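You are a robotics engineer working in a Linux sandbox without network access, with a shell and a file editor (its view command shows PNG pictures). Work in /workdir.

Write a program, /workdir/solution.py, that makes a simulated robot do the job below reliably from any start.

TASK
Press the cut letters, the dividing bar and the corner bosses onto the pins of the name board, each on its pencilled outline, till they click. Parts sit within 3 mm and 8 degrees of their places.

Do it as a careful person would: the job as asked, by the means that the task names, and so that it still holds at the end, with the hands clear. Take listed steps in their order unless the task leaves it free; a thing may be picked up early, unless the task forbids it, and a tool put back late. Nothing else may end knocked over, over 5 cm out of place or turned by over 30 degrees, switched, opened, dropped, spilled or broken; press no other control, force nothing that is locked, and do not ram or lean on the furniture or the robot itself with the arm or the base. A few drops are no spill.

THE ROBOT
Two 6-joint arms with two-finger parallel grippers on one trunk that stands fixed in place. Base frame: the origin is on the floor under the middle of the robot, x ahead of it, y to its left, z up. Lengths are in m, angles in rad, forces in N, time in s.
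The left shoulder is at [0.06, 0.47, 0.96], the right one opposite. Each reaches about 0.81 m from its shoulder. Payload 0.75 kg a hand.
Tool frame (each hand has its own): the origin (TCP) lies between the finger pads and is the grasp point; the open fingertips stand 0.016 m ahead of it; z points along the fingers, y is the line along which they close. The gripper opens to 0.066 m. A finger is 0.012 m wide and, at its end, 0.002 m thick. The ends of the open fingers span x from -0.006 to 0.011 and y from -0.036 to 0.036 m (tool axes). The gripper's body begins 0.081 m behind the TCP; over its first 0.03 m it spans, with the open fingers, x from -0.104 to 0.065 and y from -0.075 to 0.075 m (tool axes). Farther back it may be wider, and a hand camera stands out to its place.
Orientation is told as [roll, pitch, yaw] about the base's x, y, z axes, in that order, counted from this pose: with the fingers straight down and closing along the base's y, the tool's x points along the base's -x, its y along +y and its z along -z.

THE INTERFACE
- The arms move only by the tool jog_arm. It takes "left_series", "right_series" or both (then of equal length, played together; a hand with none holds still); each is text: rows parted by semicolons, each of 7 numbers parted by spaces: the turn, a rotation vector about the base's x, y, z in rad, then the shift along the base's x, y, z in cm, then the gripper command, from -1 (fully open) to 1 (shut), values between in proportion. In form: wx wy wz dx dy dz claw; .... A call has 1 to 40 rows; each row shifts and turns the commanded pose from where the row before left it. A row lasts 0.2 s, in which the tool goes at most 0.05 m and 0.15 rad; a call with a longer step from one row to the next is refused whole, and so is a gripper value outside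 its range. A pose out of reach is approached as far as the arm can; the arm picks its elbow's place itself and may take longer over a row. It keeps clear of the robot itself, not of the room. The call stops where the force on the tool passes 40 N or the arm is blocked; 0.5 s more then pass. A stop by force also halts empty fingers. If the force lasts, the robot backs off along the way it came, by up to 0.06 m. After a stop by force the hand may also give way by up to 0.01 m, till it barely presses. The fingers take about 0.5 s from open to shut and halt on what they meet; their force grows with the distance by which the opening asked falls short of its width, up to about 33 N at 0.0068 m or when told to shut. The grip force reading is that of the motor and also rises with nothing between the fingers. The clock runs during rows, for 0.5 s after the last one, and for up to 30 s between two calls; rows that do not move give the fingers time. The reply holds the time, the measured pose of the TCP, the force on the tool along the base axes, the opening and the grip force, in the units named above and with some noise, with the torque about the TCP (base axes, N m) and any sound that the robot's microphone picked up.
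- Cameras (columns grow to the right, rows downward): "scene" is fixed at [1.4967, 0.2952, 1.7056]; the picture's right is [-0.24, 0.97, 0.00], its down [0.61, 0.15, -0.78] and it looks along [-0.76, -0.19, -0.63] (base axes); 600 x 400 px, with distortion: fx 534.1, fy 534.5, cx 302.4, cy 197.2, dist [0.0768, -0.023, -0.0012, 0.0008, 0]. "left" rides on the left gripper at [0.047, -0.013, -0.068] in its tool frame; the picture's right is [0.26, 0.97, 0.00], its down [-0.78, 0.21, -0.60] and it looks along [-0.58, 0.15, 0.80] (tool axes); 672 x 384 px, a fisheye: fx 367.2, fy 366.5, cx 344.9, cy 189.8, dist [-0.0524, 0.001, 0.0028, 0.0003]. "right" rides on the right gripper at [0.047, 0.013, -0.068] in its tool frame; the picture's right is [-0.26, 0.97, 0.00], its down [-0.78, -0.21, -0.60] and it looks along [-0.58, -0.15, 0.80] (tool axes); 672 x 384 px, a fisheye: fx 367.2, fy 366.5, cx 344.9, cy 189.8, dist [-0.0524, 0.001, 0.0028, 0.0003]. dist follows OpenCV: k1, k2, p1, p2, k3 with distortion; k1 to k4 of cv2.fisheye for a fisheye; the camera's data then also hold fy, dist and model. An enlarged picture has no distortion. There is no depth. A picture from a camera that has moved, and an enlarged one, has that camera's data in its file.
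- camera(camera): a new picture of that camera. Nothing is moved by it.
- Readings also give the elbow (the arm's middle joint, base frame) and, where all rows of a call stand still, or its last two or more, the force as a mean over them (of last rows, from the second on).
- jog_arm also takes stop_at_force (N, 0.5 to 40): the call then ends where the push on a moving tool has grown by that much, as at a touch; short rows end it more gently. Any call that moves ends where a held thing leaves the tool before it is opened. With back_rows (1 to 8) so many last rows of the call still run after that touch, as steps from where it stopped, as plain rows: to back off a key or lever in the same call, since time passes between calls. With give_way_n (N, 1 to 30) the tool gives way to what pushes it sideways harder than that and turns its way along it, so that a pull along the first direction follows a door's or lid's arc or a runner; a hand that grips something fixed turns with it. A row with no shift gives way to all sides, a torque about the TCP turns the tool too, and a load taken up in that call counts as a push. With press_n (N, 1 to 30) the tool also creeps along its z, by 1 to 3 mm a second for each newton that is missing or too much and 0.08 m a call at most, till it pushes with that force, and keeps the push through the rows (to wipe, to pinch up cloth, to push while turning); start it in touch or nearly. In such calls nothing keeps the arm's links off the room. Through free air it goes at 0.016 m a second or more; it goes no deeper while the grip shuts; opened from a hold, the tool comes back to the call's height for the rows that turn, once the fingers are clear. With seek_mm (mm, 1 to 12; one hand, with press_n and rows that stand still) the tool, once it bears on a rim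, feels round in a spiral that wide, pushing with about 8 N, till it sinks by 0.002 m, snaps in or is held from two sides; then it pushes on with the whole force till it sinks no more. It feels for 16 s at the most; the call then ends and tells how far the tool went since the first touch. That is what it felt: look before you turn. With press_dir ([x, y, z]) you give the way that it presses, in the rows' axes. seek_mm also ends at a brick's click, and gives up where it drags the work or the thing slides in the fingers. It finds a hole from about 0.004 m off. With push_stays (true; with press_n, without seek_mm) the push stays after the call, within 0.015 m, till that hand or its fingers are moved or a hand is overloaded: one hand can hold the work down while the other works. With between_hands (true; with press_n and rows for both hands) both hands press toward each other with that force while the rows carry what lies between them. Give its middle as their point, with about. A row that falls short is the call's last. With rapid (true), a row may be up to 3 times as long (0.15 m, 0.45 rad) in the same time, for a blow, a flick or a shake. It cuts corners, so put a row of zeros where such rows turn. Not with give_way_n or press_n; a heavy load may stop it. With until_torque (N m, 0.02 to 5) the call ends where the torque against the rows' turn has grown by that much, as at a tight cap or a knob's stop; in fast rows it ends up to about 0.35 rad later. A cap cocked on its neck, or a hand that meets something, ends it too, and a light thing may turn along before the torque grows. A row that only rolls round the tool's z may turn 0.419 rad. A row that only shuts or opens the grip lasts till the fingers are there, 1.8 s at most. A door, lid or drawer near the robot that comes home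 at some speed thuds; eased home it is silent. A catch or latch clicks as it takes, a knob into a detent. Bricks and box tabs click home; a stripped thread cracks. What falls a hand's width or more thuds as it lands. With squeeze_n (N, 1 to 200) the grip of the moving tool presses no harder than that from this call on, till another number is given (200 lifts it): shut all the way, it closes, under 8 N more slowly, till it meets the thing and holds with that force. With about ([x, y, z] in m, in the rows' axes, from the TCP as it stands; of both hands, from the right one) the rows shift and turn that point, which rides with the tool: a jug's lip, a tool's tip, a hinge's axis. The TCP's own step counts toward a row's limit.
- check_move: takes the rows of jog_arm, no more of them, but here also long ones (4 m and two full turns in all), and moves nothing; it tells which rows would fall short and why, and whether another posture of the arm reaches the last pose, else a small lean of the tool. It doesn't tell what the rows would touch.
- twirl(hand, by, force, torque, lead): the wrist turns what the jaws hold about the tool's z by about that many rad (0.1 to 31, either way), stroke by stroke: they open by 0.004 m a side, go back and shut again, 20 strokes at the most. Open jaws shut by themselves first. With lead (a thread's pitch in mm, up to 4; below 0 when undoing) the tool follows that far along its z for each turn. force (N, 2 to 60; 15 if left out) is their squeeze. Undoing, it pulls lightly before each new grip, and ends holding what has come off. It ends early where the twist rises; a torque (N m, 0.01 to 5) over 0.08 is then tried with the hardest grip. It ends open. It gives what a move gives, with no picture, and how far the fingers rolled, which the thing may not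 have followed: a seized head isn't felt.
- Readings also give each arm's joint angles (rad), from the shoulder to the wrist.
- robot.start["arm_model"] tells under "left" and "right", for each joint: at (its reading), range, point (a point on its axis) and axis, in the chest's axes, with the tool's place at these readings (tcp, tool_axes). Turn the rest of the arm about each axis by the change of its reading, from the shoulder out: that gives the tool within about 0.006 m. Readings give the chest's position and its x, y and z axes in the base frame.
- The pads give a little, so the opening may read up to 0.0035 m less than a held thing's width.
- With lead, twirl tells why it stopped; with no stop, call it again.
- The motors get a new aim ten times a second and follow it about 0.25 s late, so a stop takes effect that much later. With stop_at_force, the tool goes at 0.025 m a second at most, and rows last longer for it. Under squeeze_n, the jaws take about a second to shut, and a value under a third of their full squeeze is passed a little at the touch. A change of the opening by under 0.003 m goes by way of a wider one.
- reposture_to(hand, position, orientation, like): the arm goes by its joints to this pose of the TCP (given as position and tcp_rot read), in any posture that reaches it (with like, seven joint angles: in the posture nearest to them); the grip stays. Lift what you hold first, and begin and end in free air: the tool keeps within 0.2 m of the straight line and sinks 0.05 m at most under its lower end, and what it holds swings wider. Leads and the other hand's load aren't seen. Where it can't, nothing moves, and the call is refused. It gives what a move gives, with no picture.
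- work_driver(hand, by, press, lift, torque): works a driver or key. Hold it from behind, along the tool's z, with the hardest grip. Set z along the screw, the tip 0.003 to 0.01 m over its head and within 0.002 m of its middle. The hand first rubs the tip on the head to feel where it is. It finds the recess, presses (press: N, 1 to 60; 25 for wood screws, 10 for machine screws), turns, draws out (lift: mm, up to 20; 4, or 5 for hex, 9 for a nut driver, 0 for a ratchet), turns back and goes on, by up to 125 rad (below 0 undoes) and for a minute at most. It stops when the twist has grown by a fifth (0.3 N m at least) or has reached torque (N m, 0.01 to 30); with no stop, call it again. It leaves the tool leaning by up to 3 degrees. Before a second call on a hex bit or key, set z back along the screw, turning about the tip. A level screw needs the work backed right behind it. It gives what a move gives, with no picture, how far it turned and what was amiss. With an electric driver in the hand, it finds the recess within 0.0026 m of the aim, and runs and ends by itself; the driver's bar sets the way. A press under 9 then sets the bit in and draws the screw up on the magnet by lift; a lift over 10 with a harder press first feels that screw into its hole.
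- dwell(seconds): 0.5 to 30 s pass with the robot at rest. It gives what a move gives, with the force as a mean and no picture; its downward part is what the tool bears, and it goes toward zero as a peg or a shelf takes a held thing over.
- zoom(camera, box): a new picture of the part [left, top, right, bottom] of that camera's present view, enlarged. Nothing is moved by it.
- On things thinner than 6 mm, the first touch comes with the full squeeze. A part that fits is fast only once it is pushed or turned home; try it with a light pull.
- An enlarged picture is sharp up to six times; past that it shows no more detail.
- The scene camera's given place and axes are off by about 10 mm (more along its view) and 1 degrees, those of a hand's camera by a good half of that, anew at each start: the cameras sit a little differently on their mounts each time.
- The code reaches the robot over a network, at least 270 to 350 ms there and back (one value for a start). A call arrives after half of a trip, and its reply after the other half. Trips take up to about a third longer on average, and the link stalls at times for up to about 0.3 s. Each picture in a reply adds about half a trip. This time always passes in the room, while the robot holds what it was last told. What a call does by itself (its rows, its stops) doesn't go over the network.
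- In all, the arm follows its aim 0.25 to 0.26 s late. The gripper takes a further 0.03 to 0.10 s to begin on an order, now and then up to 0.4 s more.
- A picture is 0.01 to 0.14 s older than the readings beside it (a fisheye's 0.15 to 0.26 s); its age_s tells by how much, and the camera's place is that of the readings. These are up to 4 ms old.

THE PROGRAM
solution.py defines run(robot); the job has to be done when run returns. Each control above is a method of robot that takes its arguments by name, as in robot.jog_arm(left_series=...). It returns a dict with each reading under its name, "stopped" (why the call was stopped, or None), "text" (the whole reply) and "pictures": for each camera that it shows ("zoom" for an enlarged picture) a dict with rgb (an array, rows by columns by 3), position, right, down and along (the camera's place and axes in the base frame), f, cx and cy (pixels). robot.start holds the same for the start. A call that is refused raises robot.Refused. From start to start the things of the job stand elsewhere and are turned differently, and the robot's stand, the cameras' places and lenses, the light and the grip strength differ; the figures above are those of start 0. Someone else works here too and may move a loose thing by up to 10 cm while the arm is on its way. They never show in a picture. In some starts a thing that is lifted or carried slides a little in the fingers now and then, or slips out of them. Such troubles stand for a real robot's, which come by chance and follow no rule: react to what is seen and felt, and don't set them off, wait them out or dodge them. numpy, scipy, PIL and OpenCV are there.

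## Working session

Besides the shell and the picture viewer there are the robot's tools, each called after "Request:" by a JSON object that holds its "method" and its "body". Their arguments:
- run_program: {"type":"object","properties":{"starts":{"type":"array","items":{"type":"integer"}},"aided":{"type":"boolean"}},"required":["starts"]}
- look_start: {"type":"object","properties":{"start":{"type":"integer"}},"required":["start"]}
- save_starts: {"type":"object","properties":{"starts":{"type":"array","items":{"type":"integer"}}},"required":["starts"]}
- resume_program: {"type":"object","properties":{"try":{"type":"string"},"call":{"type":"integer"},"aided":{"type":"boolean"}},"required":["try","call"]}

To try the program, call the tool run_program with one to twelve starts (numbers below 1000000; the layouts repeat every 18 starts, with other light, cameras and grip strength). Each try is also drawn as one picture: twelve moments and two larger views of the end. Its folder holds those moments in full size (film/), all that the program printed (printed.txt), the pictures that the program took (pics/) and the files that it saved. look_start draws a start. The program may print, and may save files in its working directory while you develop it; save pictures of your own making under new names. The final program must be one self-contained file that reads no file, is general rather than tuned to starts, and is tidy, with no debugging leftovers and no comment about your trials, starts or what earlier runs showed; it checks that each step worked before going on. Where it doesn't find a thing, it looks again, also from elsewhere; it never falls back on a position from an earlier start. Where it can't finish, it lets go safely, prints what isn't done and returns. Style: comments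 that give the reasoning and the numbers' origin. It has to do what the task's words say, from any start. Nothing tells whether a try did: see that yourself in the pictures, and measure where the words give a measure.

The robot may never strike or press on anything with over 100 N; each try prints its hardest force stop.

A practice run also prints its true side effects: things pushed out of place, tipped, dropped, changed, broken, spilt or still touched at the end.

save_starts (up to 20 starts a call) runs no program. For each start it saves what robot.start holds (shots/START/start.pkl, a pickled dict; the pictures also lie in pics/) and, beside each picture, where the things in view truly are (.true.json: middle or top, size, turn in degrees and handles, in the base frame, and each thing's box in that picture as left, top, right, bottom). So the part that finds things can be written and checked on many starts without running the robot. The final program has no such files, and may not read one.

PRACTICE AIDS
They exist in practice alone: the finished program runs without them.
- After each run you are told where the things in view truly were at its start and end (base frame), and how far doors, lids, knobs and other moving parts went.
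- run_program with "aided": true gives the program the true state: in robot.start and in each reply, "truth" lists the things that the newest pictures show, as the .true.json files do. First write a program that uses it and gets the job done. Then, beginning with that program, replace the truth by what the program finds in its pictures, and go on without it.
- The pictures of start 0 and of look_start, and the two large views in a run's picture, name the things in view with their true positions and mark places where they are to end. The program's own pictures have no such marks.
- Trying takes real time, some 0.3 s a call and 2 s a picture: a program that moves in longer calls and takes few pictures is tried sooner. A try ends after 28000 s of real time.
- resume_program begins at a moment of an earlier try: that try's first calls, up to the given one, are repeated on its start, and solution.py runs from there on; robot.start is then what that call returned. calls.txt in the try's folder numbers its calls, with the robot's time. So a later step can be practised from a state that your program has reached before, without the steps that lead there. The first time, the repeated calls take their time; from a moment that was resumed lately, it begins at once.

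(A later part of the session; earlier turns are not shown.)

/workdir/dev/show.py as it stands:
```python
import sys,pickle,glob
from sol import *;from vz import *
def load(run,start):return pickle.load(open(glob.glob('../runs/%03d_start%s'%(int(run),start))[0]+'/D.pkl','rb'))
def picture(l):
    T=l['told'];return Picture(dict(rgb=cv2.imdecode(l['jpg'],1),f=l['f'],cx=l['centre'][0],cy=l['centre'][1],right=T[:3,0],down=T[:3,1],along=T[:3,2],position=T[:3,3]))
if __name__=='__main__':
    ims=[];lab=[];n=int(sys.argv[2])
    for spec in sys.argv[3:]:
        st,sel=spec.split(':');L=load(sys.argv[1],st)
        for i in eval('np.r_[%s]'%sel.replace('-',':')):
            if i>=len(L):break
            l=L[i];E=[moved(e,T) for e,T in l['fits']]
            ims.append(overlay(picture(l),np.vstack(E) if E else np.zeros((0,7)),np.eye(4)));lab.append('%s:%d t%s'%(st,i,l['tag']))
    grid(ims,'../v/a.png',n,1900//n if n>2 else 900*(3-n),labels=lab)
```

```bash
cd /workdir && grep -E "=====|settled 1|HEARD None|!!" runs/016_start24/trace.txt | cut -c1-150 | awk '$1<1400' | head -90; head -c 1500 runs/016_start24/calls.txt
```

```text
  110  carry_out ===== right ni cost 7.0 place None from [ 415.68 -388.69  743.28] to [ 46.31 -76.17   0.  ] lean 30 real 218
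  168      settled 1 [-0.35  0.78  1.47] sag [-0. 29. 11.  2. -5. -2.] F [-11.1 -10.8   1.3]
  179  carry_out ===== left ni cost 0.7 place 4 from [438.07  43.48 755.16] to [-101.   -47.5    0. ] lean 24 real 307
  213      settled 1 [-1.25 -0.72 -0.72] sag [ 1. 30. -1. -1.  5.  2.] F [-11.2   6.9   1.6]
  216       settled 1 [-0.88 -0.29 -0.3 ] sag [ 1. 30.  0. -3.  5.  2.] F [-6.7  3.3  3.1]
  249  carry_out ===== left o cost 0.1 place 7 from [532.04 512.43 741.73] to [109.3 -57.4   0. ] lean 30 real 443
  278      settled 1 [-1.68  0.38 -0.45] sag [-1. 29.  2.  2. 10. -4.] F [-7.6  8.8  3. ]
  284       settled 1 [ 0.81  1.19 -3.25] sag [-1. 29.  4. -0.  6. -6.] F [-5.4  4.7  2.9]
  328  carry_out ===== right o cost 6.2 place None from [ 632.99 -347.95  741.97] to [ 15.45 -76.18   0.  ] lean 30 real 609
  363      settled 1 [-0.53 -1.41 -2.43] sag [-1. 30. 12.  7. -2. -6.] F [-5.2 -7.5  2. ]
  375  carry_out ===== left o cost 0.1 place 2 from [433.53  73.35 752.94] to [34.5 36.6  0. ] lean 30 real 684
  414      settled 1 [-0.31 -0.98 -2.25] sag [-2. 29.  1. -2. 11. -2.] F [-11.3   8.3   1.3]
  421       settled 1 [-0.8  -0.51 -3.84] sag [-1. 27.  5. -2.  0. -3.] F [-6.9  5.1  2.3]
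  482  carry_out ===== left la cost 1.5 place 5 from [414.76 397.84 742.27] to [-41.1 -54.9   0. ] lean 17 real 880
  511      settled 1 [ 0.67  1.03 -0.33] sag [ 2. 27.  1. -3. 13.  3.] F [-7.   5.3  2.3]
  517       settled 1 [-0.52 -0.26 -1.14] sag [ 1. 23.  3. -2.  8.  2.] F [-5.3  4.1  2.6]
  560  carry_out ===== left aa cost 1.3 place 0 from [ 443.14 -120.14  741.7 ] to [-81.4  39.1   0. ] lean 39 real 1007
  585      settled 1 [ 0.18  0.58 -1.98] sag [ 3. 33. -3. -4.  4.  7.] F [-9.6  3.1  3. ]
  591       settled 1 [-0.12  1.08 -2.87] sag [ 1. 28. -7. -2.  1.  5.] F [ 2.5 -0.3  3. ]
  626  carry_out ===== left ya cost 5.8 place None from [502.83 332.57 741.58] to [-281.86  -42.32  -12.  ] lean 30 real 1094
  644    !! carry_to the left arm has no smooth way to carry the ya
  644   !! carry_out the left arm has no smooth way to carry the ya
  649      settled 1 [ 1.12  1.39 -0.86] sag [ 3. 27.  2.  3.  5.  0.] F [-1.7  1.4  3.3]
  668  carry_out ===== left ya cost 5.8 place None from [503.85 333.62 740.58] to [-281.48  -41.89  -12.  ] lean 30 real 1164
  695    !! take the left camera shows no ya where it was
  695   !! carry_out the left camera shows no ya where it was
  705  carry_out ===== left ya cost 5.8 place None from [547.25 373.5  740.77] to [-281.48  -41.89  -12.  ] lean 30 real 1220
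  749    !! carry_to the left arm has no smooth way to carry the ya
  749   !! carry_out the left arm has no smooth way to carry the ya
  754      settled 1 [ 0.01  2.05 -4.14] sag [ 2. 21. -3. -1. -1.  5.] F [ 2.3 -0.9  1.8]
  772  carry_out ===== left ya cost 5.8 place None from [546.99 372.21 740.78] to [-281.11  -41.47  -12.  ] lean 30 real 1300
  816    !! carry_to the left arm has no smooth way to carry the ya
  816   !! carry_out the left arm has no smooth way to carry the ya
  821      settled 1 [-1.82  1.54 -4.22] sag [ 2. 31. -4.  3.  9.  1.] F [0.  0.2 2. ]
  841  carry_out ===== left ya cost 5.8 place None from [548.4  370.39 740.8 ] to [-280.8   -41.13  -12.  ] lean 30 real 1380
  884    !! carry_to the left arm has no smooth way to carry the ya
  884   !! carry_out the left arm has no smooth way to carry the ya
  890      settled 1 [-1.46  0.95 -3.52] sag [ 0. 28. -5.  5.  5. -3.] F [ 2.9 -2.4  3.8]
  909  carry_out ===== left ya cost 5.8 place None from [547.03 369.49 740.66] to [-280.57  -40.9   -12.  ] lean 30 real 1467
  951    !! take the fingers did not get down beside the ya
  951   !! carry_out the fingers did not get down beside the ya
  960  carry_out ===== left na cost 6.7 place None from [686.8  274.92 740.93] to [-276.77    4.21  -12.  ] lean 30 real 1533
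 1014      settled 1 [ 1.68 -0.62  2.22] sag [ 5. 21.  7.  3. -6.  4.] F [-7.1 -0.6  3.3]
 1026  carry_out ===== left na cost 1.4 place 1 from [465.35 374.48 741.38] to [-17.3  47.    0. ] lean 30 real 1590
 1043      HEARD None STOP stopped in row 7 (left hand): the held thing left the tool; the commanded pose is now the measured one
 1043    !! carry_to the left arm stopped: stopped in row 7 (left hand): the held thing left the tool; the commanded pose is now the measured one
 1043   !! carry_out the left arm stopped: stopped in row 7 (left hand): the held thing left the tool; the commanded pose is now the measured one
 1052  carry_out ===== left na cost 1.4 place 1 from [456.52 371.9  740.63] to [-17.3  47.    0. ] lean 30 real 1644
 1102      settled 1 [-1.59 -0.15 -1.41] sag [  6.  23. -35. -48.  28.  48.] F [ 4.  -2.5  2.6]
 1108       settled 1 [ 0.33 -1.29  2.39] sag [  5.  26. -37. -43.  30.  48.] F [2.8 0.6 2. ]
 1141  carry_out ===== right da cost 7.7 place None from [ 645.33 -114.38  740.55] to [212.73 -79.86 -12.  ] lean 30 real 1721
 1185      settled 1 [-0.91 -1.75 -2.09] sag [ -0.  31.  -4.   1.  -1. -10.] F [1.8 2.  2.9]
 1196  carry_out ===== left da cost 1.9 place 3 from [ 420.27 -121.22  741.24] to [85.9 47.   0. ] lean 39 real 1758
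 1229      settled 1 [ 0.73 -0.31 -4.2 ] sag [  3.  24. -29. -72.  32.  73.] F [-10.6   6.7   3.2]
 1235       settled 1 [-0.43 -0.81 -3.3 ] sag [  3.  26. -40. -73.  32.  74.] F [ 1.9 -0.1  1.8]
 1276  carry_out ===== right bar cost 5.7 place None from [ 508.06 -284.79  741.35] to [226.43 -95.3  -12.  ] lean 24 real 1823
 1312      settled 1 [1.19 1.24 0.22] sag [ 3. 27. -6. -5. -0.  2.] F [1.4 1.1 3.4]
 1324  carry_out ===== left bar cost 0.6 place 8 from [ 404.9  -134.01  741.34] to [0. 0. 0.] lean 35 real 1851
 1357      settled 1 [ 0.76 -1.69 -3.1 ] sag [  6.  17. -23. -71.  19.  75.] F [-8.9  3.9  3. ]
 1363       settled 1 [-0.11 -0.56 -1.91] sag [  3.  18. -28. -92.  19. 100.] F [1.8 0.6 2.8]
1 0.9 s reposture_to
2 6.3 s jog_arm
3 7.3 s reposture_to
4 12.9 s jog_arm
5 13.2 s camera
6 13.8 s zoom
7 14.3 s zoom
8 25.2 s jog_arm
9 25.5 s zoom
10 37.3 s jog_arm
11 41.3 s jog_arm
12 41.6 s zoom
13 50.8 s jog_arm
14 52.8 s jog_arm
15 53.1 s zoom
16 61.8 s jog_arm
17 70.7 s jog_arm
18 73.9 s jog_arm
19 74.2 s zoom
20 83.4 s jog_arm
21 89.8 s jog_arm
22 90.1 s zoom
23 99.3 s jog_arm
24 102.9 s jog_arm
25 103.2 s zoom
26 110.0 s jog_arm
27 110.3 s camera
28 110.9 s zoom
29 111.3 s zoom
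30 111.8 s zoom
31 112.2 s zoom
32 112.6 s zoom
33 113.1 s zoom
34 113.5 s zoom
35 113.9 s zoom
36 114.4 s zoom
37 114.8 s zoom
38 115.2 s zoom
39 115.7 s zoom
40 116.1 s zoom
41 116.5 s zoom
42 117.0 s zoom
43 145.2 s jog_arm
44 145.5 s zoom
45 147.9 s jog_arm
46 149.3 s jog_arm
47 150.7 s jog_arm
48 152.3 s jog_arm
49 153.7 s jog_arm
50 155.1 s jog_arm
51 156.5 s jog_arm
52 158.2 s jog_arm
53 160.5 s jog_arm
54 166.1 s jog_arm
55 167.5 s jog_arm
56 167.8 s zoom
57 169.6 s jog_arm
58 171.0 s jog_arm
59 172.4 s jog_arm
60 173.8 s jog_arm
61 175.2 s jog_arm
62 177.3 s jog_arm
63 179.1 s jog_arm
64 185.7 s jog_arm
65 191.6 s jog_arm
66 191.8 s zoom
67 194.2 s jog_arm
68 195.6 s jog_arm
69 197.0 s jog_arm
70 198.6 s jog_arm
71 200.0 s jog_arm
72 201.4 s jog_arm
73 202.8 s jog_arm
74 204.5 s jog_arm
75 206.5 s jog_arm
76 211.5 s jog_arm
77 212.9 s jog_arm
78 213.2 s zoom
79 214.9 s jog_arm
80 216.3 s jog_arm
81 217.3 s jog_arm
82 218.3 s jog_arm
83 219.3 s jog_arm
84 220.3 s jog_arm
85 221.4 s j
```

```bash
cd /workdir && grep -E "threaded True|^ *[0-9]+ +p \[|HEARD snap|FINAL|=====" runs/016_start21/trace.txt runs/016_start28/trace.txt -h | cut -c1-120 | head -170
```

```text
  108  carry_out ===== left o cost 0.1 place 2 from [319.06 540.74 741.45] to [34.5 36.6  0. ] lean 30 real 200
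  190     threaded True
  192     p [-0.12 -0.38 -0.36  1.02  0.54 -0.91] F [ 0.5 -0.8  2.7] op 31.5
  193     HEARD snap STOP None
  193     p [-0.11 -0.52 -0.45  1.71  0.64 -2.44] F [ 0.8 -3.3  1.5] op 31.5
  194     p [ 0.05 -0.67 -0.33  2.21  1.05 -2.98] F [-2.4  1.1  4.6] op 31.5
  195     p [ 0.03 -0.62 -0.43  2.2   0.96 -2.96] F [0.3 1.  3.7] op 31.5
  200     FINAL [ 1.7  -0.62 -0.01  0.13  0.42 -1.4 ]
  200  carry_out ===== left la cost 0.1 place 5 from [325.73 413.28 741.96] to [-41.1 -54.9   0. ] lean 30 real 346
  252     threaded True
  254     HEARD snap STOP None
  254     p [ 0.2  -0.04 -0.24  0.05  0.58 -0.82] F [ 1.5 -0.6  3.6] op 49.5
  255     p [ 0.28 -0.11 -0.33 -0.04  1.   -1.65] F [ 4.5 -0.8  4.7] op 49.5
  256     p [ 0.28 -0.11 -0.33 -0.14  1.   -1.65] F [-0.2  1.6  4.1] op 49.5
  261     FINAL [-0.71  0.24 -0.1  -0.12 -0.1  -0.34]
  261  carry_out ===== right o cost 0.1 place 7 from [ 425.7  -132.29  741.5 ] to [109.3 -57.4   0. ] lean 30 real 474
  354     threaded True
  355     HEARD snap STOP None
  355     p [-0.44  0.01  0.08  1.05 -1.78 -3.03] F [-3.2 -8.   2.1] op 34.3
  356     p [-0.51 -0.04  0.06  1.07 -1.78 -3.06] F [-2.5 -2.5  3.2] op 34.3
  357     p [-0.47 -0.1   0.03  1.11 -1.76 -3.02] F [ -4.5 -10.2   2.7] op 34.3
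  362     FINAL [-1.25  0.32  0.14 -0.08 -0.27 -0.86]
  362  carry_out ===== left ya cost 1.4 place 6 from [416.09 539.52 741.68] to [ 38.3 -47.1   0. ] lean 30 real 678
  444     threaded True
  446     p [-0.13 -0.28  0.15  0.91  0.1  -0.97] F [-0.1  0.8  3.3] op 40.7
  447     HEARD snap STOP None
  447     p [-0.08 -0.45  0.14  1.41  0.09 -2.27] F [ 1.8 -1.8  4.2] op 40.7
  448     p [-0.01 -0.44  0.22  1.26  0.19 -2.37] F [-1.9  2.3  6. ] op 40.7
  449     p [-0.04 -0.35  0.22  1.25  0.07 -2.25] F [-2.8  3.8  2.9] op 40.7
  454     FINAL [ 0.07 -0.1   0.4   0.    0.09 -0.03]
  454  carry_out ===== right aa cost 6.0 place None from [ 315.49 -120.8   741.67] to [322.46 -99.24 -12.  ] lean 30 rea
  505  carry_out ===== left aa cost 0.7 place 0 from [ 299.14 -135.15  742.21] to [-81.4  39.1   0. ] lean 30 real 918
  564     threaded True
  566     p [ 0.14  0.39 -0.38 -1.2  -0.22 -1.19] F [-4.8  1.1  2.7] op 31.7
  567     p [ 0.09  0.45 -0.41 -1.28 -0.25 -1.61] F [-2.1 -0.8  4.3] op 31.7
  568     HEARD snap STOP None
  568     p [ 0.15  0.65 -0.69 -1.93 -0.63 -2.76] F [ 4.6 -2.8 11.1] op 31.7
  569     p [ 0.16  0.65 -0.69 -1.83 -0.63 -2.65] F [-1.5 -0.4  8.1] op 31.7
  570     p [ 0.13  0.62 -0.7  -1.72 -0.72 -2.52] F [-6.8  1.9  2.8] op 31.7
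  575     FINAL [-0.22  0.05 -0.46  0.07 -0.02 -0.09]
  575  carry_out ===== left na cost 5.4 place 1 from [489.97 457.02 742.3 ] to [-17.3  47.    0. ] lean 10 real 1023
  646     threaded True
  647     p [ 0.13 -0.07  0.05  0.36  0.33 -0.46] F [ 1.2 -2.7  4.5] op 48.8
  648     HEARD snap STOP None
  648     p [ 0.11 -0.14  0.06  0.22  0.36 -1.17] F [ 2.6 -2.8  7. ] op 48.8
  649     p [ 0.06 -0.23 -0.02  0.22  0.26 -1.16] F [-3.6  2.1  4.1] op 48.8
  650     p [-0.   -0.21 -0.03  0.3   0.21 -1.14] F [ 1.8 -1.8  5.7] op 48.8
  655     FINAL [-0.12 -0.66  0.25  0.05 -0.09  0.29]
  655  carry_out ===== right da cost 5.1 place 3 from [ 334.53 -273.35  742.04] to [85.9 47.   0. ] lean 35 real 1128
  755     threaded True
  757     p [ 0.37 -0.41 -0.01  1.08 -0.33 -3.08] F [-6.8 -8.4  3.4] op 51.7
  758     HEARD snap STOP None
  758     p [ 0.36 -0.77 -0.06  1.36 -0.61 -3.97] F [-3.9 -2.7  4.4] op 51.7
  759     p [ 0.3  -0.56 -0.1   1.17 -0.56 -4.33] F [4.4 3.9 8.4] op 51.7
  760     p [ 0.32 -0.45 -0.06  1.11 -0.5  -4.3 ] F [5.6 3.7 6.9] op 51.7
  765     FINAL [ 0.15  0.73  0.05 -0.11  0.06  0.12]
  765  carry_out ===== left ni cost 2.6 place 4 from [424.76 -35.01 741.93] to [-101.   -47.5    0. ] lean 30 real 1252
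  858     threaded True
  860     p [-0.07 -0.42  0.21  0.98 -0.58 -0.7 ] F [-1.6 -2.2  3.4] op 42.2
  861     p [ 0.02 -0.45  0.37  1.07 -0.64 -1.09] F [1.1 0.1 6.3] op 42.2
  862     HEARD snap STOP None
  862     p [-0.17 -0.49  0.54  1.07 -1.27 -2.07] F [ 1.9 -2.8 11.8] op 42.1
  864     p [-0.23 -0.46  0.46  0.99 -1.37 -2.07] F [ 0.2 -2.2  7.5] op 42.1
  864     p [-0.22 -0.46  0.46  0.89 -1.28 -1.98] F [-3.1  0.8  5.4] op 42.1
  869     FINAL [ 0.75  0.94  0.49 -0.09  0.2  -0.18]
  869  carry_out ===== right bar cost 5.1 place None from [ 398.34 -186.52  742.35] to [338.63 -83.09 -12.  ] lean 30 re
  914  carry_out ===== left bar cost 0.1 place 8 from [ 315.16 -149.44  742.11] to [0. 0. 0.] lean 30 real 1420
 1205  carry_out ===== left bar cost 0.1 place 8 from [ 320.96 -153.87  740.94] to [0. 0. 0.] lean 30 real 1804
 1487  carry_out ===== left bar cost 0.1 place 8 from [ 312.24 -120.85  741.02] to [0. 0. 0.] lean 30 real 2095
 1806  carry_out ===== left bar cost 0.1 place 8 from [ 316.28 -126.61  741.03] to [0. 0. 0.] lean 30 real 2438
 2050  carry_out ===== left bar cost 0.1 place 8 from [ 321.27 -130.31  741.04] to [0. 0. 0.] lean 30 real 2678
 2310  carry_out ===== left bar cost 0.1 place 8 from [ 327.23 -136.04  741.1 ] to [0. 0. 0.] lean 30 real 2933
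 2499  carry_out ===== left boss cost 0.1 place 9 from [390.63 414.77 742.04] to [-146.   80.    0.] lean 30 real 3136
 2593     threaded True
 2596     p [-0.27  0.23  0.49 -0.97 -0.21 -0.8 ] F [ 0.3 -0.9  5.3] op 17.4
 2597     HEARD snap STOP None
 2597     p [-0.08  0.34  0.65 -1.49  0.97 -1.78] F [ 1.3 -1.2  7. ] op 17.4
 2598     p [ 0.1   0.55  0.41 -1.54  0.95 -1.83] F [-1.6  1.4  5.6] op 17.4
 2599     p [ 0.09  0.31  0.47 -1.46  0.93 -1.77] F [-0.9 -2.6  3.8] op 17.4
 2604     FINAL [-0.04 -0.01 -0.08  0.06 -0.07 -0.2 ]
 2604  carry_out ===== left boss cost 0.1 place 10 from [486.79 380.2  742.02] to [146.  80.   0.] lean 30 real 3282
 2687     threaded True
 2688     p [-0.01  0.29 -0.04 -1.37 -0.24 -1.6 ] F [ 2.2 -3.9  5.5] op 17.8
 2690     HEARD snap STOP None
 2690     p [-0.12  0.54  0.08 -1.99 -0.09 -2.6 ] F [0.9 0.2 7.4] op 17.8
 2691     p [-0.15  0.65  0.06 -1.98 -0.04 -2.6 ] F [-1.6  3.   7.4] op 17.8
 2692     p [ 0.11  0.56  0.34 -2.22  0.3  -2.53] F [-1.9  1.8  2.9] op 17.8
 2696     FINAL [-0.16 -0.12  0.16 -0.06 -0.34 -0.81]
 2696  carry_out ===== right boss cost 0.1 place 12 from [ 528.78 -264.52  742.08] to [146. -80.   0.] lean 30 real 3410
 2736  carry_out ===== right boss cost 0.1 place 12 from [ 528.83 -264.52  742.15] to [146. -80.   0.] lean 30 real 3470
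 2816  carry_out ===== right boss cost 0.1 place 12 from [ 530.14 -264.11  742.13] to [146. -80.   0.] lean 30 real 3563
 2896  carry_out ===== right boss cost 0.1 place 12 from [ 531.14 -263.24  742.04] to [146. -80.   0.] lean 30 real 3673
 2975  carry_out ===== right boss cost 0.1 place 12 from [ 530.86 -264.61  741.99] to [146. -80.   0.] lean 30 real 3783
 3056  carry_out ===== right boss cost 0.1 place 12 from [ 532.47 -263.21  742.  ] to [146. -80.   0.] lean 30 real 3927
  110  carry_out ===== right aa cost 5.9 place None from [ 532.6  -306.83  743.35] to [266.98 -53.09 -12.  ] lean 30 rea
  181  carry_out ===== left o cost 0.1 place 7 from [399.05 430.35 742.3 ] to [109.3 -57.4   0. ] lean 30 real 299
  263     threaded True
  264     HEARD snap STOP None
  264     p [-0.7  -0.3   0.35 -0.51 -1.26 -1.73] F [-1.5  5.1  2.5] op 35.6
  266     p [-0.76 -0.36  0.44 -0.5  -1.3  -1.88] F [-4.3  8.4  3.8] op 35.6
  267     p [-0.49 -0.36  0.61 -0.38 -0.97 -1.83] F [-1.9  2.2  1.2] op 35.6
  271     FINAL [ 0.71 -1.82  0.36  0.32  0.05 -0.81]
  271  carry_out ===== left la cost 0.5 place 5 from [615.39 332.48 743.04] to [-41.1 -54.9   0. ] lean 30 real 479
  304  carry_out ===== left aa cost 0.6 place 0 from [373.52 -91.3  742.05] to [-81.4  39.1   0. ] lean 24 real 570
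  372  carry_out ===== left aa cost 0.7 place 0 from [358.5  -88.17 742.13] to [-81.4  39.1   0. ] lean 24 real 691
  467     threaded True
  468     p [-0.06 -0.11  0.16  0.47 -0.45 -1.57] F [-5.7  3.3  3.7] op 33.5
  469     HEARD snap STOP None
  469     p [-0.04 -0.42  0.37  0.82 -0.07 -2.48] F [0.8 0.5 2.6] op 33.5
  470     p [-0.05 -0.41  0.42  0.62 -0.1  -2.57] F [-0.4 -0.5  5.5] op 33.5
  472     p [-0.03 -0.43  0.41  0.63 -0.09 -2.6 ] F [-3.4  0.6  4.1] op 33.5
  476     FINAL [ 0.41  0.17  0.41 -0.03  0.03  0.24]
  476  carry_out ===== left da cost 1.0 place 3 from [477.64 -52.25 741.87] to [85.9 47.   0. ] lean 30 real 850
  539     threaded True
  541     p [-0.15  0.26 -0.18 -1.3  -0.96 -1.54] F [ 2.2 -1.6  4. ] op 40.8
  542     HEARD snap STOP None
  542     p [-0.18  0.54 -0.2  -1.83 -1.62 -2.94] F [ 0.4 -0.9  5. ] op 40.8
  543     p [-0.25  0.55 -0.24 -1.83 -1.84 -3.05] F [ 2.9 -0.9  6.5] op 41.1
  544     p [-0.24  0.54 -0.23 -1.84 -1.86 -2.95] F [0.1 1.8 5. ] op 41.1
  549     FINAL [-0.49 -0.05 -0.02 -0.02 -0.02  0.2 ]
  549  carry_out ===== left na cost 2.0 place 1 from [517.05 563.64 742.61] to [-17.3  47.    0. ] lean 10 real 979
  602     threaded True
  604     p [-0.09  0.18 -0.19 -0.69 -0.41 -0.92] F [-2.8  1.   3.7] op 36.5
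  605     HEARD snap STOP None
  605     p [-0.15  0.41 -0.18 -1.28 -0.99 -2.04] F [ 3.7 -0.7  5.3] op 36.5
  606     p [-0.15  0.42 -0.18 -1.38 -1.09 -1.93] F [-1.2  1.6  2.8] op 36.5
  607     p [-0.22  0.41 -0.18 -1.4  -1.12 -1.94] F [ 3.6 -1.8  4.7] op 36.5
  612     FINAL [-0.3   0.04 -0.35  0.03 -0.04 -0.06]
  612  carry_out ===== left la cost 1.8 place 5 from [555.75 289.78 743.92] to [-41.1 -54.9   0. ] lean 30 real 1057
  691     threaded True
  692     p [-0.11  0.13 -0.03 -0.31 -0.91 -1.09] F [ 1.  -1.4  4.4] op 44.5
  693     HEARD snap STOP None
  693     p [-0.39 -0.03  0.3  -0.48 -2.34 -2.19] F [0.9 0.3 2.5] op 44.5
  694     p [-0.41 -0.01  0.42 -0.64 -2.37 -2.29] F [ 0.8 -1.1  5.2] op 44.5
  696     p [-0.34 -0.04  0.38 -0.59 -2.33 -2.28] F [-1.3 -0.2  2.6] op 44.5
  700     FINAL [-0.22  0.57 -0.03 -0.05 -0.05  0.12]
  700  carry_out ===== right o cost 5.1 place None from [ 461.21 -127.6   741.97] to [268.66 -76.33 -12.  ] lean 30 real
  756  carry_out ===== left o cost 0.1 place 2 from [345.18 -90.01 742.32] to [34.5 36.6  0. ] lean 30 real 1213
  823     threaded True
  824     p [-0.23 -0.19 -0.16  0.9  -0.63 -1.5 ] F [-3.   0.7  1.9] op 31.4
  826     HEARD snap STOP None
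  826     p [-0.2  -0.62 -0.41  2.09 -0.04 -3.58] F [ 0.5 -2.2  6. ] op 31.4
  827     p [-0.08 -0.62 -0.26  1.98 -0.   -3.66] F [ 1.6 -0.4  4.4] op 31.4
  828     p [-0.03 -0.59 -0.19  2.07  0.06 -3.57] F [-2.   0.   3.5] op 31.4
  832     FINAL [ 1.11 -0.43  0.72  0.06  0.26 -0.82]
  832  carry_out ===== left ya cost 5.8 place None from [576.13 407.91 742.04] to [-242.45  -27.12  -12.  ] lean 10 real
  873  carry_out ===== left ya cost 0.5 place 6 from [422.87 420.29 742.36] to [ 38.3 -47.1   0. ] lean 30 real 1338
  912  carry_out ===== left ya cost 0.5 place 6 from [429.48 419.13 741.4 ] to [ 38.3 -47.1   0. ] lean 24 real 1400
  971  carry_out ===== left ya cost 0.5 place 6 from [430.48 420.21 741.38] to [ 38.3 -47.1   0. ] lean 24 real 1473
 1034  carry_out ===== left ya cost 0.5 place 6 from [431.23 420.6  741.46] to [ 38.3 -47.1   0. ] lean 24 real 1544
 1099  carry_out ===== left ya cost 0.5 place 6 from [432.78 420.25 741.38] to [ 38.3 -47.1   0. ] lean 24 real 1622
 1163  carry_out ===== left ya cost 0.5 place 6 from [434.12 418.06 741.38] to [ 38.3 -47.1   0. ] lean 24 real 1689
 1222  carry_out ===== left ni cost 9.5 place None from [620.53  38.39 741.78] to [-380.08    0.65  -12.  ] lean 39 real
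 1290  carry_out ===== left ni cost 2.7 place 4 from [464.94 553.45 742.38] to [-101.   -47.5    0. ] lean 24 real 1788
 1331  carry_out ===== left ni cost 2.7 place 4 from [469.24 552.85 741.99] to [-101.   -47.5    0. ] lean 24 real 1838
 1392  carry_out ===== left ni cost 2.7 place 4 from [469.17 551.37 742.01] to [-101.   -47.5    0. ] lean 24 real 1889
 1456  carry_out ===== left ni cost 4.0 place 4 from [468.43 550.11 742.  ] to [-101.   -47.5    0. ] lean 39 real 1945
 1543     threaded True
 1544     p [ 0.2   0.03 -0.25 -0.05  0.42 -1.23] F [ 1.2 -2.3  4.9] op 52.6
 1546     HEARD snap STOP None
 1546     p [ 0.29 -0.16 -0.34  0.2   0.78 -2.24] F [ 4.6 -3.6  7.4] op 52.6
 1546     p [ 0.28 -0.16 -0.34  0.11  0.68 -2.14] F [-3.  -0.2  4.7] op 52.6
 1548     p [ 0.27 -0.16 -0.35  0.21  0.59 -2.15] F [-4.7  0.   4.3] op 52.6
 1552     FINAL [ 0.1  -0.09 -0.24  0.11  0.04  0.21]
 1552  carry_out ===== right bar cost 5.2 place None from [ 461.9  -236.28  742.01] to [269.44 -48.88 -12.  ] lean 30 re
 1598  carry_out ===== left bar cost 0.1 place 8 from [373.99 -90.5  742.19] to [0. 0. 0.] lean 24 real 2041
 1693     threaded True
 1694     p [ 0.26  0.03  0.01 -0.19  1.   -0.03] F [-4.6  4.8  3.7] op 10.7
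 1696     p [ 0.43  0.08  0.05  0.09  1.4  -0.06] F [-5.   5.9  5.9] op 10.7
 1697     p [ 0.5   0.11  0.18  0.01  1.68 -0.19] F [-5.   6.5  8.6] op 10.7
```

```bash
cd /workdir && awk '$1>=1598 && $1<=1720' runs/016_start28/trace.txt | grep -v "search\|fit \[0" | cut -c1-150 | tail -75; cd dev; python3 show.py 016 2 24:71,73,74 28:$(awk '$1>=1693 && $1<=1716' ../runs/016_start28/trace.txt | grep " pic " | head -2 | tail -1 | awk '{print $3}')
```

```text
 1648       c [ 0.04  0.13 -0.02  0.39 -0.02 12.53] drop 0.9 lag [  4.    0.9 -22.  -22.2  25.    2.3] F [-8.   8.2  2.3]
 1649       c [ 0.02  0.12  0.1   0.19 -0.24 12.03] drop 0.8 lag [  3.2   1.1 -23.6 -21.6  26.8   2.7] F [-7.8  7.8  1.9]
 1650       c [ 0.02  0.12  0.09 -0.   -0.25 11.62] drop 0.4 lag [  2.4   1.5 -24.5 -20.6  26.7   3.1] F [-8.7  7.5  1.2]
 1650       pic 81
 1650        fit [3, 6] 0.98 203 [-0.1  -0.5   0.27 -0.   -0.04 -0.15]
 1650       REL [-0.11 -0.31  0.36 -0.01 -1.   11.13] q [ 0.75  0.89  1.13 -0.17  1.38 -0.87]
 1652       c [-0.21 -0.36  0.37 -0.78 -0.68 11.16] drop 0.0 lag [  3.    2.7 -26.9 -22.9  24.2  11.2] F [-1.5  1.8  0.9]
 1653       c [-0.1  -0.33  0.19 -0.78 -0.63 10.95] drop 0.0 lag [  2.8   3.1 -27.9 -21.9  22.   12.3] F [-4.5  3.5  1. ]
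 1654       c [ 0.02 -0.39  0.05 -0.58 -0.02 10.18] drop 0.0 lag [  3.6   3.6 -26.8 -21.8  18.2  14.7] F [ 3.5 -2.9  1.4]
 1655       c [ 0.15 -0.4  -0.14 -0.49  0.21  9.98] drop 0.0 lag [  4.8   3.9 -26.8 -22.1  17.5  13.4] F [0.1 0.1 1.4]
 1656       c [ 0.28 -0.46 -0.2   0.21  0.59  9.13] drop 0.0 lag [  5.7   4.6 -24.3 -23.3  16.   11.4] F [ 2.  -2.2  1.9]
 1657       c [ 0.24 -0.53 -0.23  0.44  0.66  9.06] drop 0.0 lag [  7.5   4.3 -22.1 -26.6  17.3  10.3] F [-3.5  2.8  0.7]
 1658       c [ 0.49 -0.35  0.08  0.51  1.19  9.06] drop 0.0 lag [  6.9   4.2 -21.4 -23.1  21.5   8.4] F [-6.7  6.   1.4]
 1659       c [ 0.36 -0.17  0.02 -0.15  0.52  8.79] drop 0.0 lag [  7.1   4.6 -21.3 -21.7  21.7   8.1] F [-3.4  2.5  1.3]
 1660       c [ 0.36 -0.16  0.07 -0.13  0.43  8.78] drop 0.0 lag [  7.1   4.7 -21.6 -19.9  23.    8.1] F [-6.3  6.   0.7]
 1661       c [ 0.2   0.06  0.14 -0.78 -0.99  9.69] drop 0.0 lag [  5.8   4.7 -26.3 -17.4  24.1   7.8] F [-8.2  7.5  0.6]
 1662       c [ 0.06 -0.1  -0.02 -0.31 -1.47  8.96] drop 0.0 lag [  5.1   6.  -27.1 -19.5  18.5   8.8] F [ 3.3 -4.5  1.2]
 1663       c [ 0.06 -0.09 -0.03 -0.12 -1.37  8.65] drop 0.0 lag [  3.9   5.8 -26.6 -20.1  13.7   8.4] F [ 3.3 -2.3  0.4]
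 1664       c [ 0.32 -0.42  0.04  1.15 -0.36  9.  ] drop 0.0 lag [  2.5   5.9 -27.1 -21.6  17.2   7.5] F [-0.8  1.4  0.4]
 1665       c [ 0.37 -0.56  0.07  1.19  0.32  9.15] drop 0.0 lag [  2.    5.9 -26.3 -23.3  20.8   8.1] F [-1.4  1.5  0.8]
 1665       pic 82
 1665        fit [3, 6] 0.98 204 [ 0.01 -0.03  0.11  0.    0.    0.01]
 1665       REL [ 0.2  -0.59  0.25  1.32 -0.02  9.04] q [ 0.75  0.89  1.13 -0.17  1.38 -0.88]
 1669       c [ 0.21 -0.46  0.01  0.98  0.85  6.93] drop 0.0 lag [  1.8   6.4 -19.1 -25.3  13.1  10.8] F [ 3.6 -4.   0.6]
 1670       c [ 0.22 -0.44 -0.09  0.19  1.32  7.01] drop 0.0 lag [  3.9   6.3 -17.9 -26.1  16.6  10.7] F [-5.4  5.2  0.6]
 1671       c [ 0.22 -0.43 -0.09  0.09  1.22  7.1 ] drop 0.0 lag [  5.7   6.4 -17.3 -26.9  20.1  10.7] F [-7.   5.3  0.3]
 1672       c [ 0.1  -0.05 -0.04 -1.34  0.57  6.84] drop 0.0 lag [  7.3   6.7 -17.9 -24.2  18.6  10.7] F [-1.3  1.4  0.2]
 1673       c [ 0.11 -0.03 -0.05 -1.12  0.3   6.84] drop 0.0 lag [  8.4   6.8 -18.7 -23.   18.   10.6] F [0.1 0.1 1. ]
 1674       c [ 0.02  0.11  0.   -0.53 -0.94  6.68] drop 0.0 lag [  7.3   6.7 -19.3 -21.6  13.7   9.7] F [ 2.7 -3.5  0.9]
 1675       c [ 0.36 -0.2   0.06  0.75 -0.07  7.51] drop 0.0 lag [  5.6   6.8 -22.1 -20.7  19.6   7. ] F [-5.9  6.3  0. ]
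 1676       c [ 0.21 -0.02 -0.01  0.03 -0.74  7.24] drop 0.0 lag [  4.4   7.1 -22.4 -20.4  17.    5.9] F [ 1.7 -2.7  0.7]
 1678       c [ 0.22 -0.04 -0.01  0.13 -0.64  7.05] drop 0.0 lag [  3.1   7.3 -22.6 -20.1  15.    4.7] F [ 1.9 -0.8  1.1]
 1679       c [ 0.14 -0.12  0.11  0.45 -0.84  6.98] drop 0.0 lag [  1.7   7.6 -23.2 -21.1  14.    6. ] F [0.  0.3 0.6]
 1680       c [ 0.14 -0.19  0.1   0.57 -0.66  6.82] drop 0.0 lag [  0.2   8.  -23.4 -21.9  13.2   6.9] F [ 2.  -2.1 -0.5]
 1681       c [ 0.14 -0.2   0.09 -0.15  0.17  6.8 ] drop 0.0 lag [  0.7   7.6 -22.6 -21.8  12.6   9. ] F [ 2.4 -2.9  0.1]
 1681       pic 83
 1681        fit [3, 6] 0.98 205 [-0.01  0.04  0.06  0.   -0.   -0.02]
 1681       REL [ 0.01 -0.21  0.15 -0.08 -0.42  6.68] q [ 0.76  0.89  1.14 -0.17  1.37 -0.88]
 1684      c [ 0.29 -0.32 -0.03 -0.07  0.96  6.39] drop 0.9 lag [  1.7   7.6 -23.8 -22.6  15.8   9.3] F [ 1.  -0.5 -0.4]
 1685      c [ 0.19 -0.19 -0.08 -0.21  0.55  5.74] drop 0.9 lag [  2.6   6.2 -21.5 -22.6  14.7   8.9] F [ 3.4 -3.7  1. ]
 1686      c [ 0.19 -0.17 -0.1  -0.11  0.64  5.33] drop 0.9 lag [  3.8   4.7 -20.  -22.8  16.    8.2] F [ 1.4 -0.4  0.7]
 1687      c [ 0.19 -0.18 -0.09 -0.01  0.65  5.24] drop 0.9 lag [  4.9   3.1 -19.2 -23.   18.7   7. ] F [-3.3  2.3  1.9]
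 1688      c [ 0.18 -0.16 -0.1  -0.2   0.55  5.23] drop 0.9 lag [  6.1   1.6 -19.1 -23.2  21.5   5.8] F [-2.4  2.   1.7]
 1690      c [-0.09 -0.    0.   -0.65 -0.27  4.68] drop 0.9 lag [  7.1   0.1 -18.1 -24.2  18.7   8.3] F [-4.   0.7  1.3]
 1690      c [-0.14  0.14  0.03 -0.89 -0.75  4.32] drop 0.9 lag [  7.   -0.8 -19.6 -23.2  16.5   8.7] F [0.  0.6 0.7]
 1692      c [-0.13  0.13  0.03 -0.79 -0.75  4.12] drop 0.9 lag [  7.   -1.3 -21.4 -23.   15.7   9.2] F [-0.9 -0.2  2.3]
 1693      c [ 0.01  0.03 -0.    0.33  0.23  2.27] drop 0.9 lag [  6.6  -1.7 -16.7 -22.9  11.    9.8] F [ 1.9 -3.3  3.7]
 1693      pic 84
 1693       fit [3, 6] 0.97 205 [-0.03 -0.02  0.03 -0.   -0.   -0.04]
 1693      REL [-0.32 -0.03  0.08  0.34 -0.37  2.23] q [ 0.75  0.9   1.15 -0.17  1.35 -0.88]
 1693     threaded True
 1694     p [ 0.26  0.03  0.01 -0.19  1.   -0.03] F [-4.6  4.8  3.7] op 10.7
 1696     p [ 0.43  0.08  0.05  0.09  1.4  -0.06] F [-5.   5.9  5.9] op 10.7
 1697     p [ 0.5   0.11  0.18  0.01  1.68 -0.19] F [-5.   6.5  8.6] op 10.7
 1698     p [ 0.7   0.34  0.24 -0.17  1.61 -0.41] F [ 3.9 -0.9 14.9] op 10.7
 1699     p [ 0.69  0.38  0.32 -0.36  1.62 -0.43] F [ 4.3 -1.4 15.2] op 10.7
 1700     p [ 0.76  0.46  0.49 -0.45  1.82 -0.48] F [ 6.  -1.  18.1] op 10.7
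 1701     p [ 0.92  0.71  0.74 -0.57  2.22 -0.5 ] F [ 6.2 -1.4 19.7] op 10.7
 1702     p [ 1.15  1.12  1.14 -0.85  2.5  -0.69] F [ 6.   0.5 22.6] op 10.8
 1703     p [ 1.15  1.11  1.21 -0.75  2.5  -0.39] F [ 5.5 -2.1 14.8] op 10.8
 1704     p [ 0.92  0.86  0.99 -0.7   2.43 -0.08] F [ 1.3 -0.7  8.5] op 10.8
 1704   release 
 1708   inspect 
 1709      pic 85
 1709       fit [3, 6] 0.91 365 [-0.42 -0.43  0.13  1.08  7.33 -1.05]
 1709     FINAL [-0.35 -0.47  0.07  1.26  7.53 -1.54]
 1709   !! carry_out the bar lies 7.7 mm beside its pins and -1.5 mm high, with no click
 1709  make_safe 
 1709   release 
 1713  scene 
 1719  take_stock 
 1719    stock [('boss', 376, 516, 742, 0), ('boss', 449, 471, 742, 0), ('bar', 427, 177, 746, 85), ('ya', 433, 419, 741, -6), ('boss', 561, -98, 742,
 1719    pic 86
 1719  carry_out ===== left bar cost 43.1 place 8 from [426.58 176.8  745.85] to [0. 0. 0.] lean 10 real 2166
 1719   take 
```

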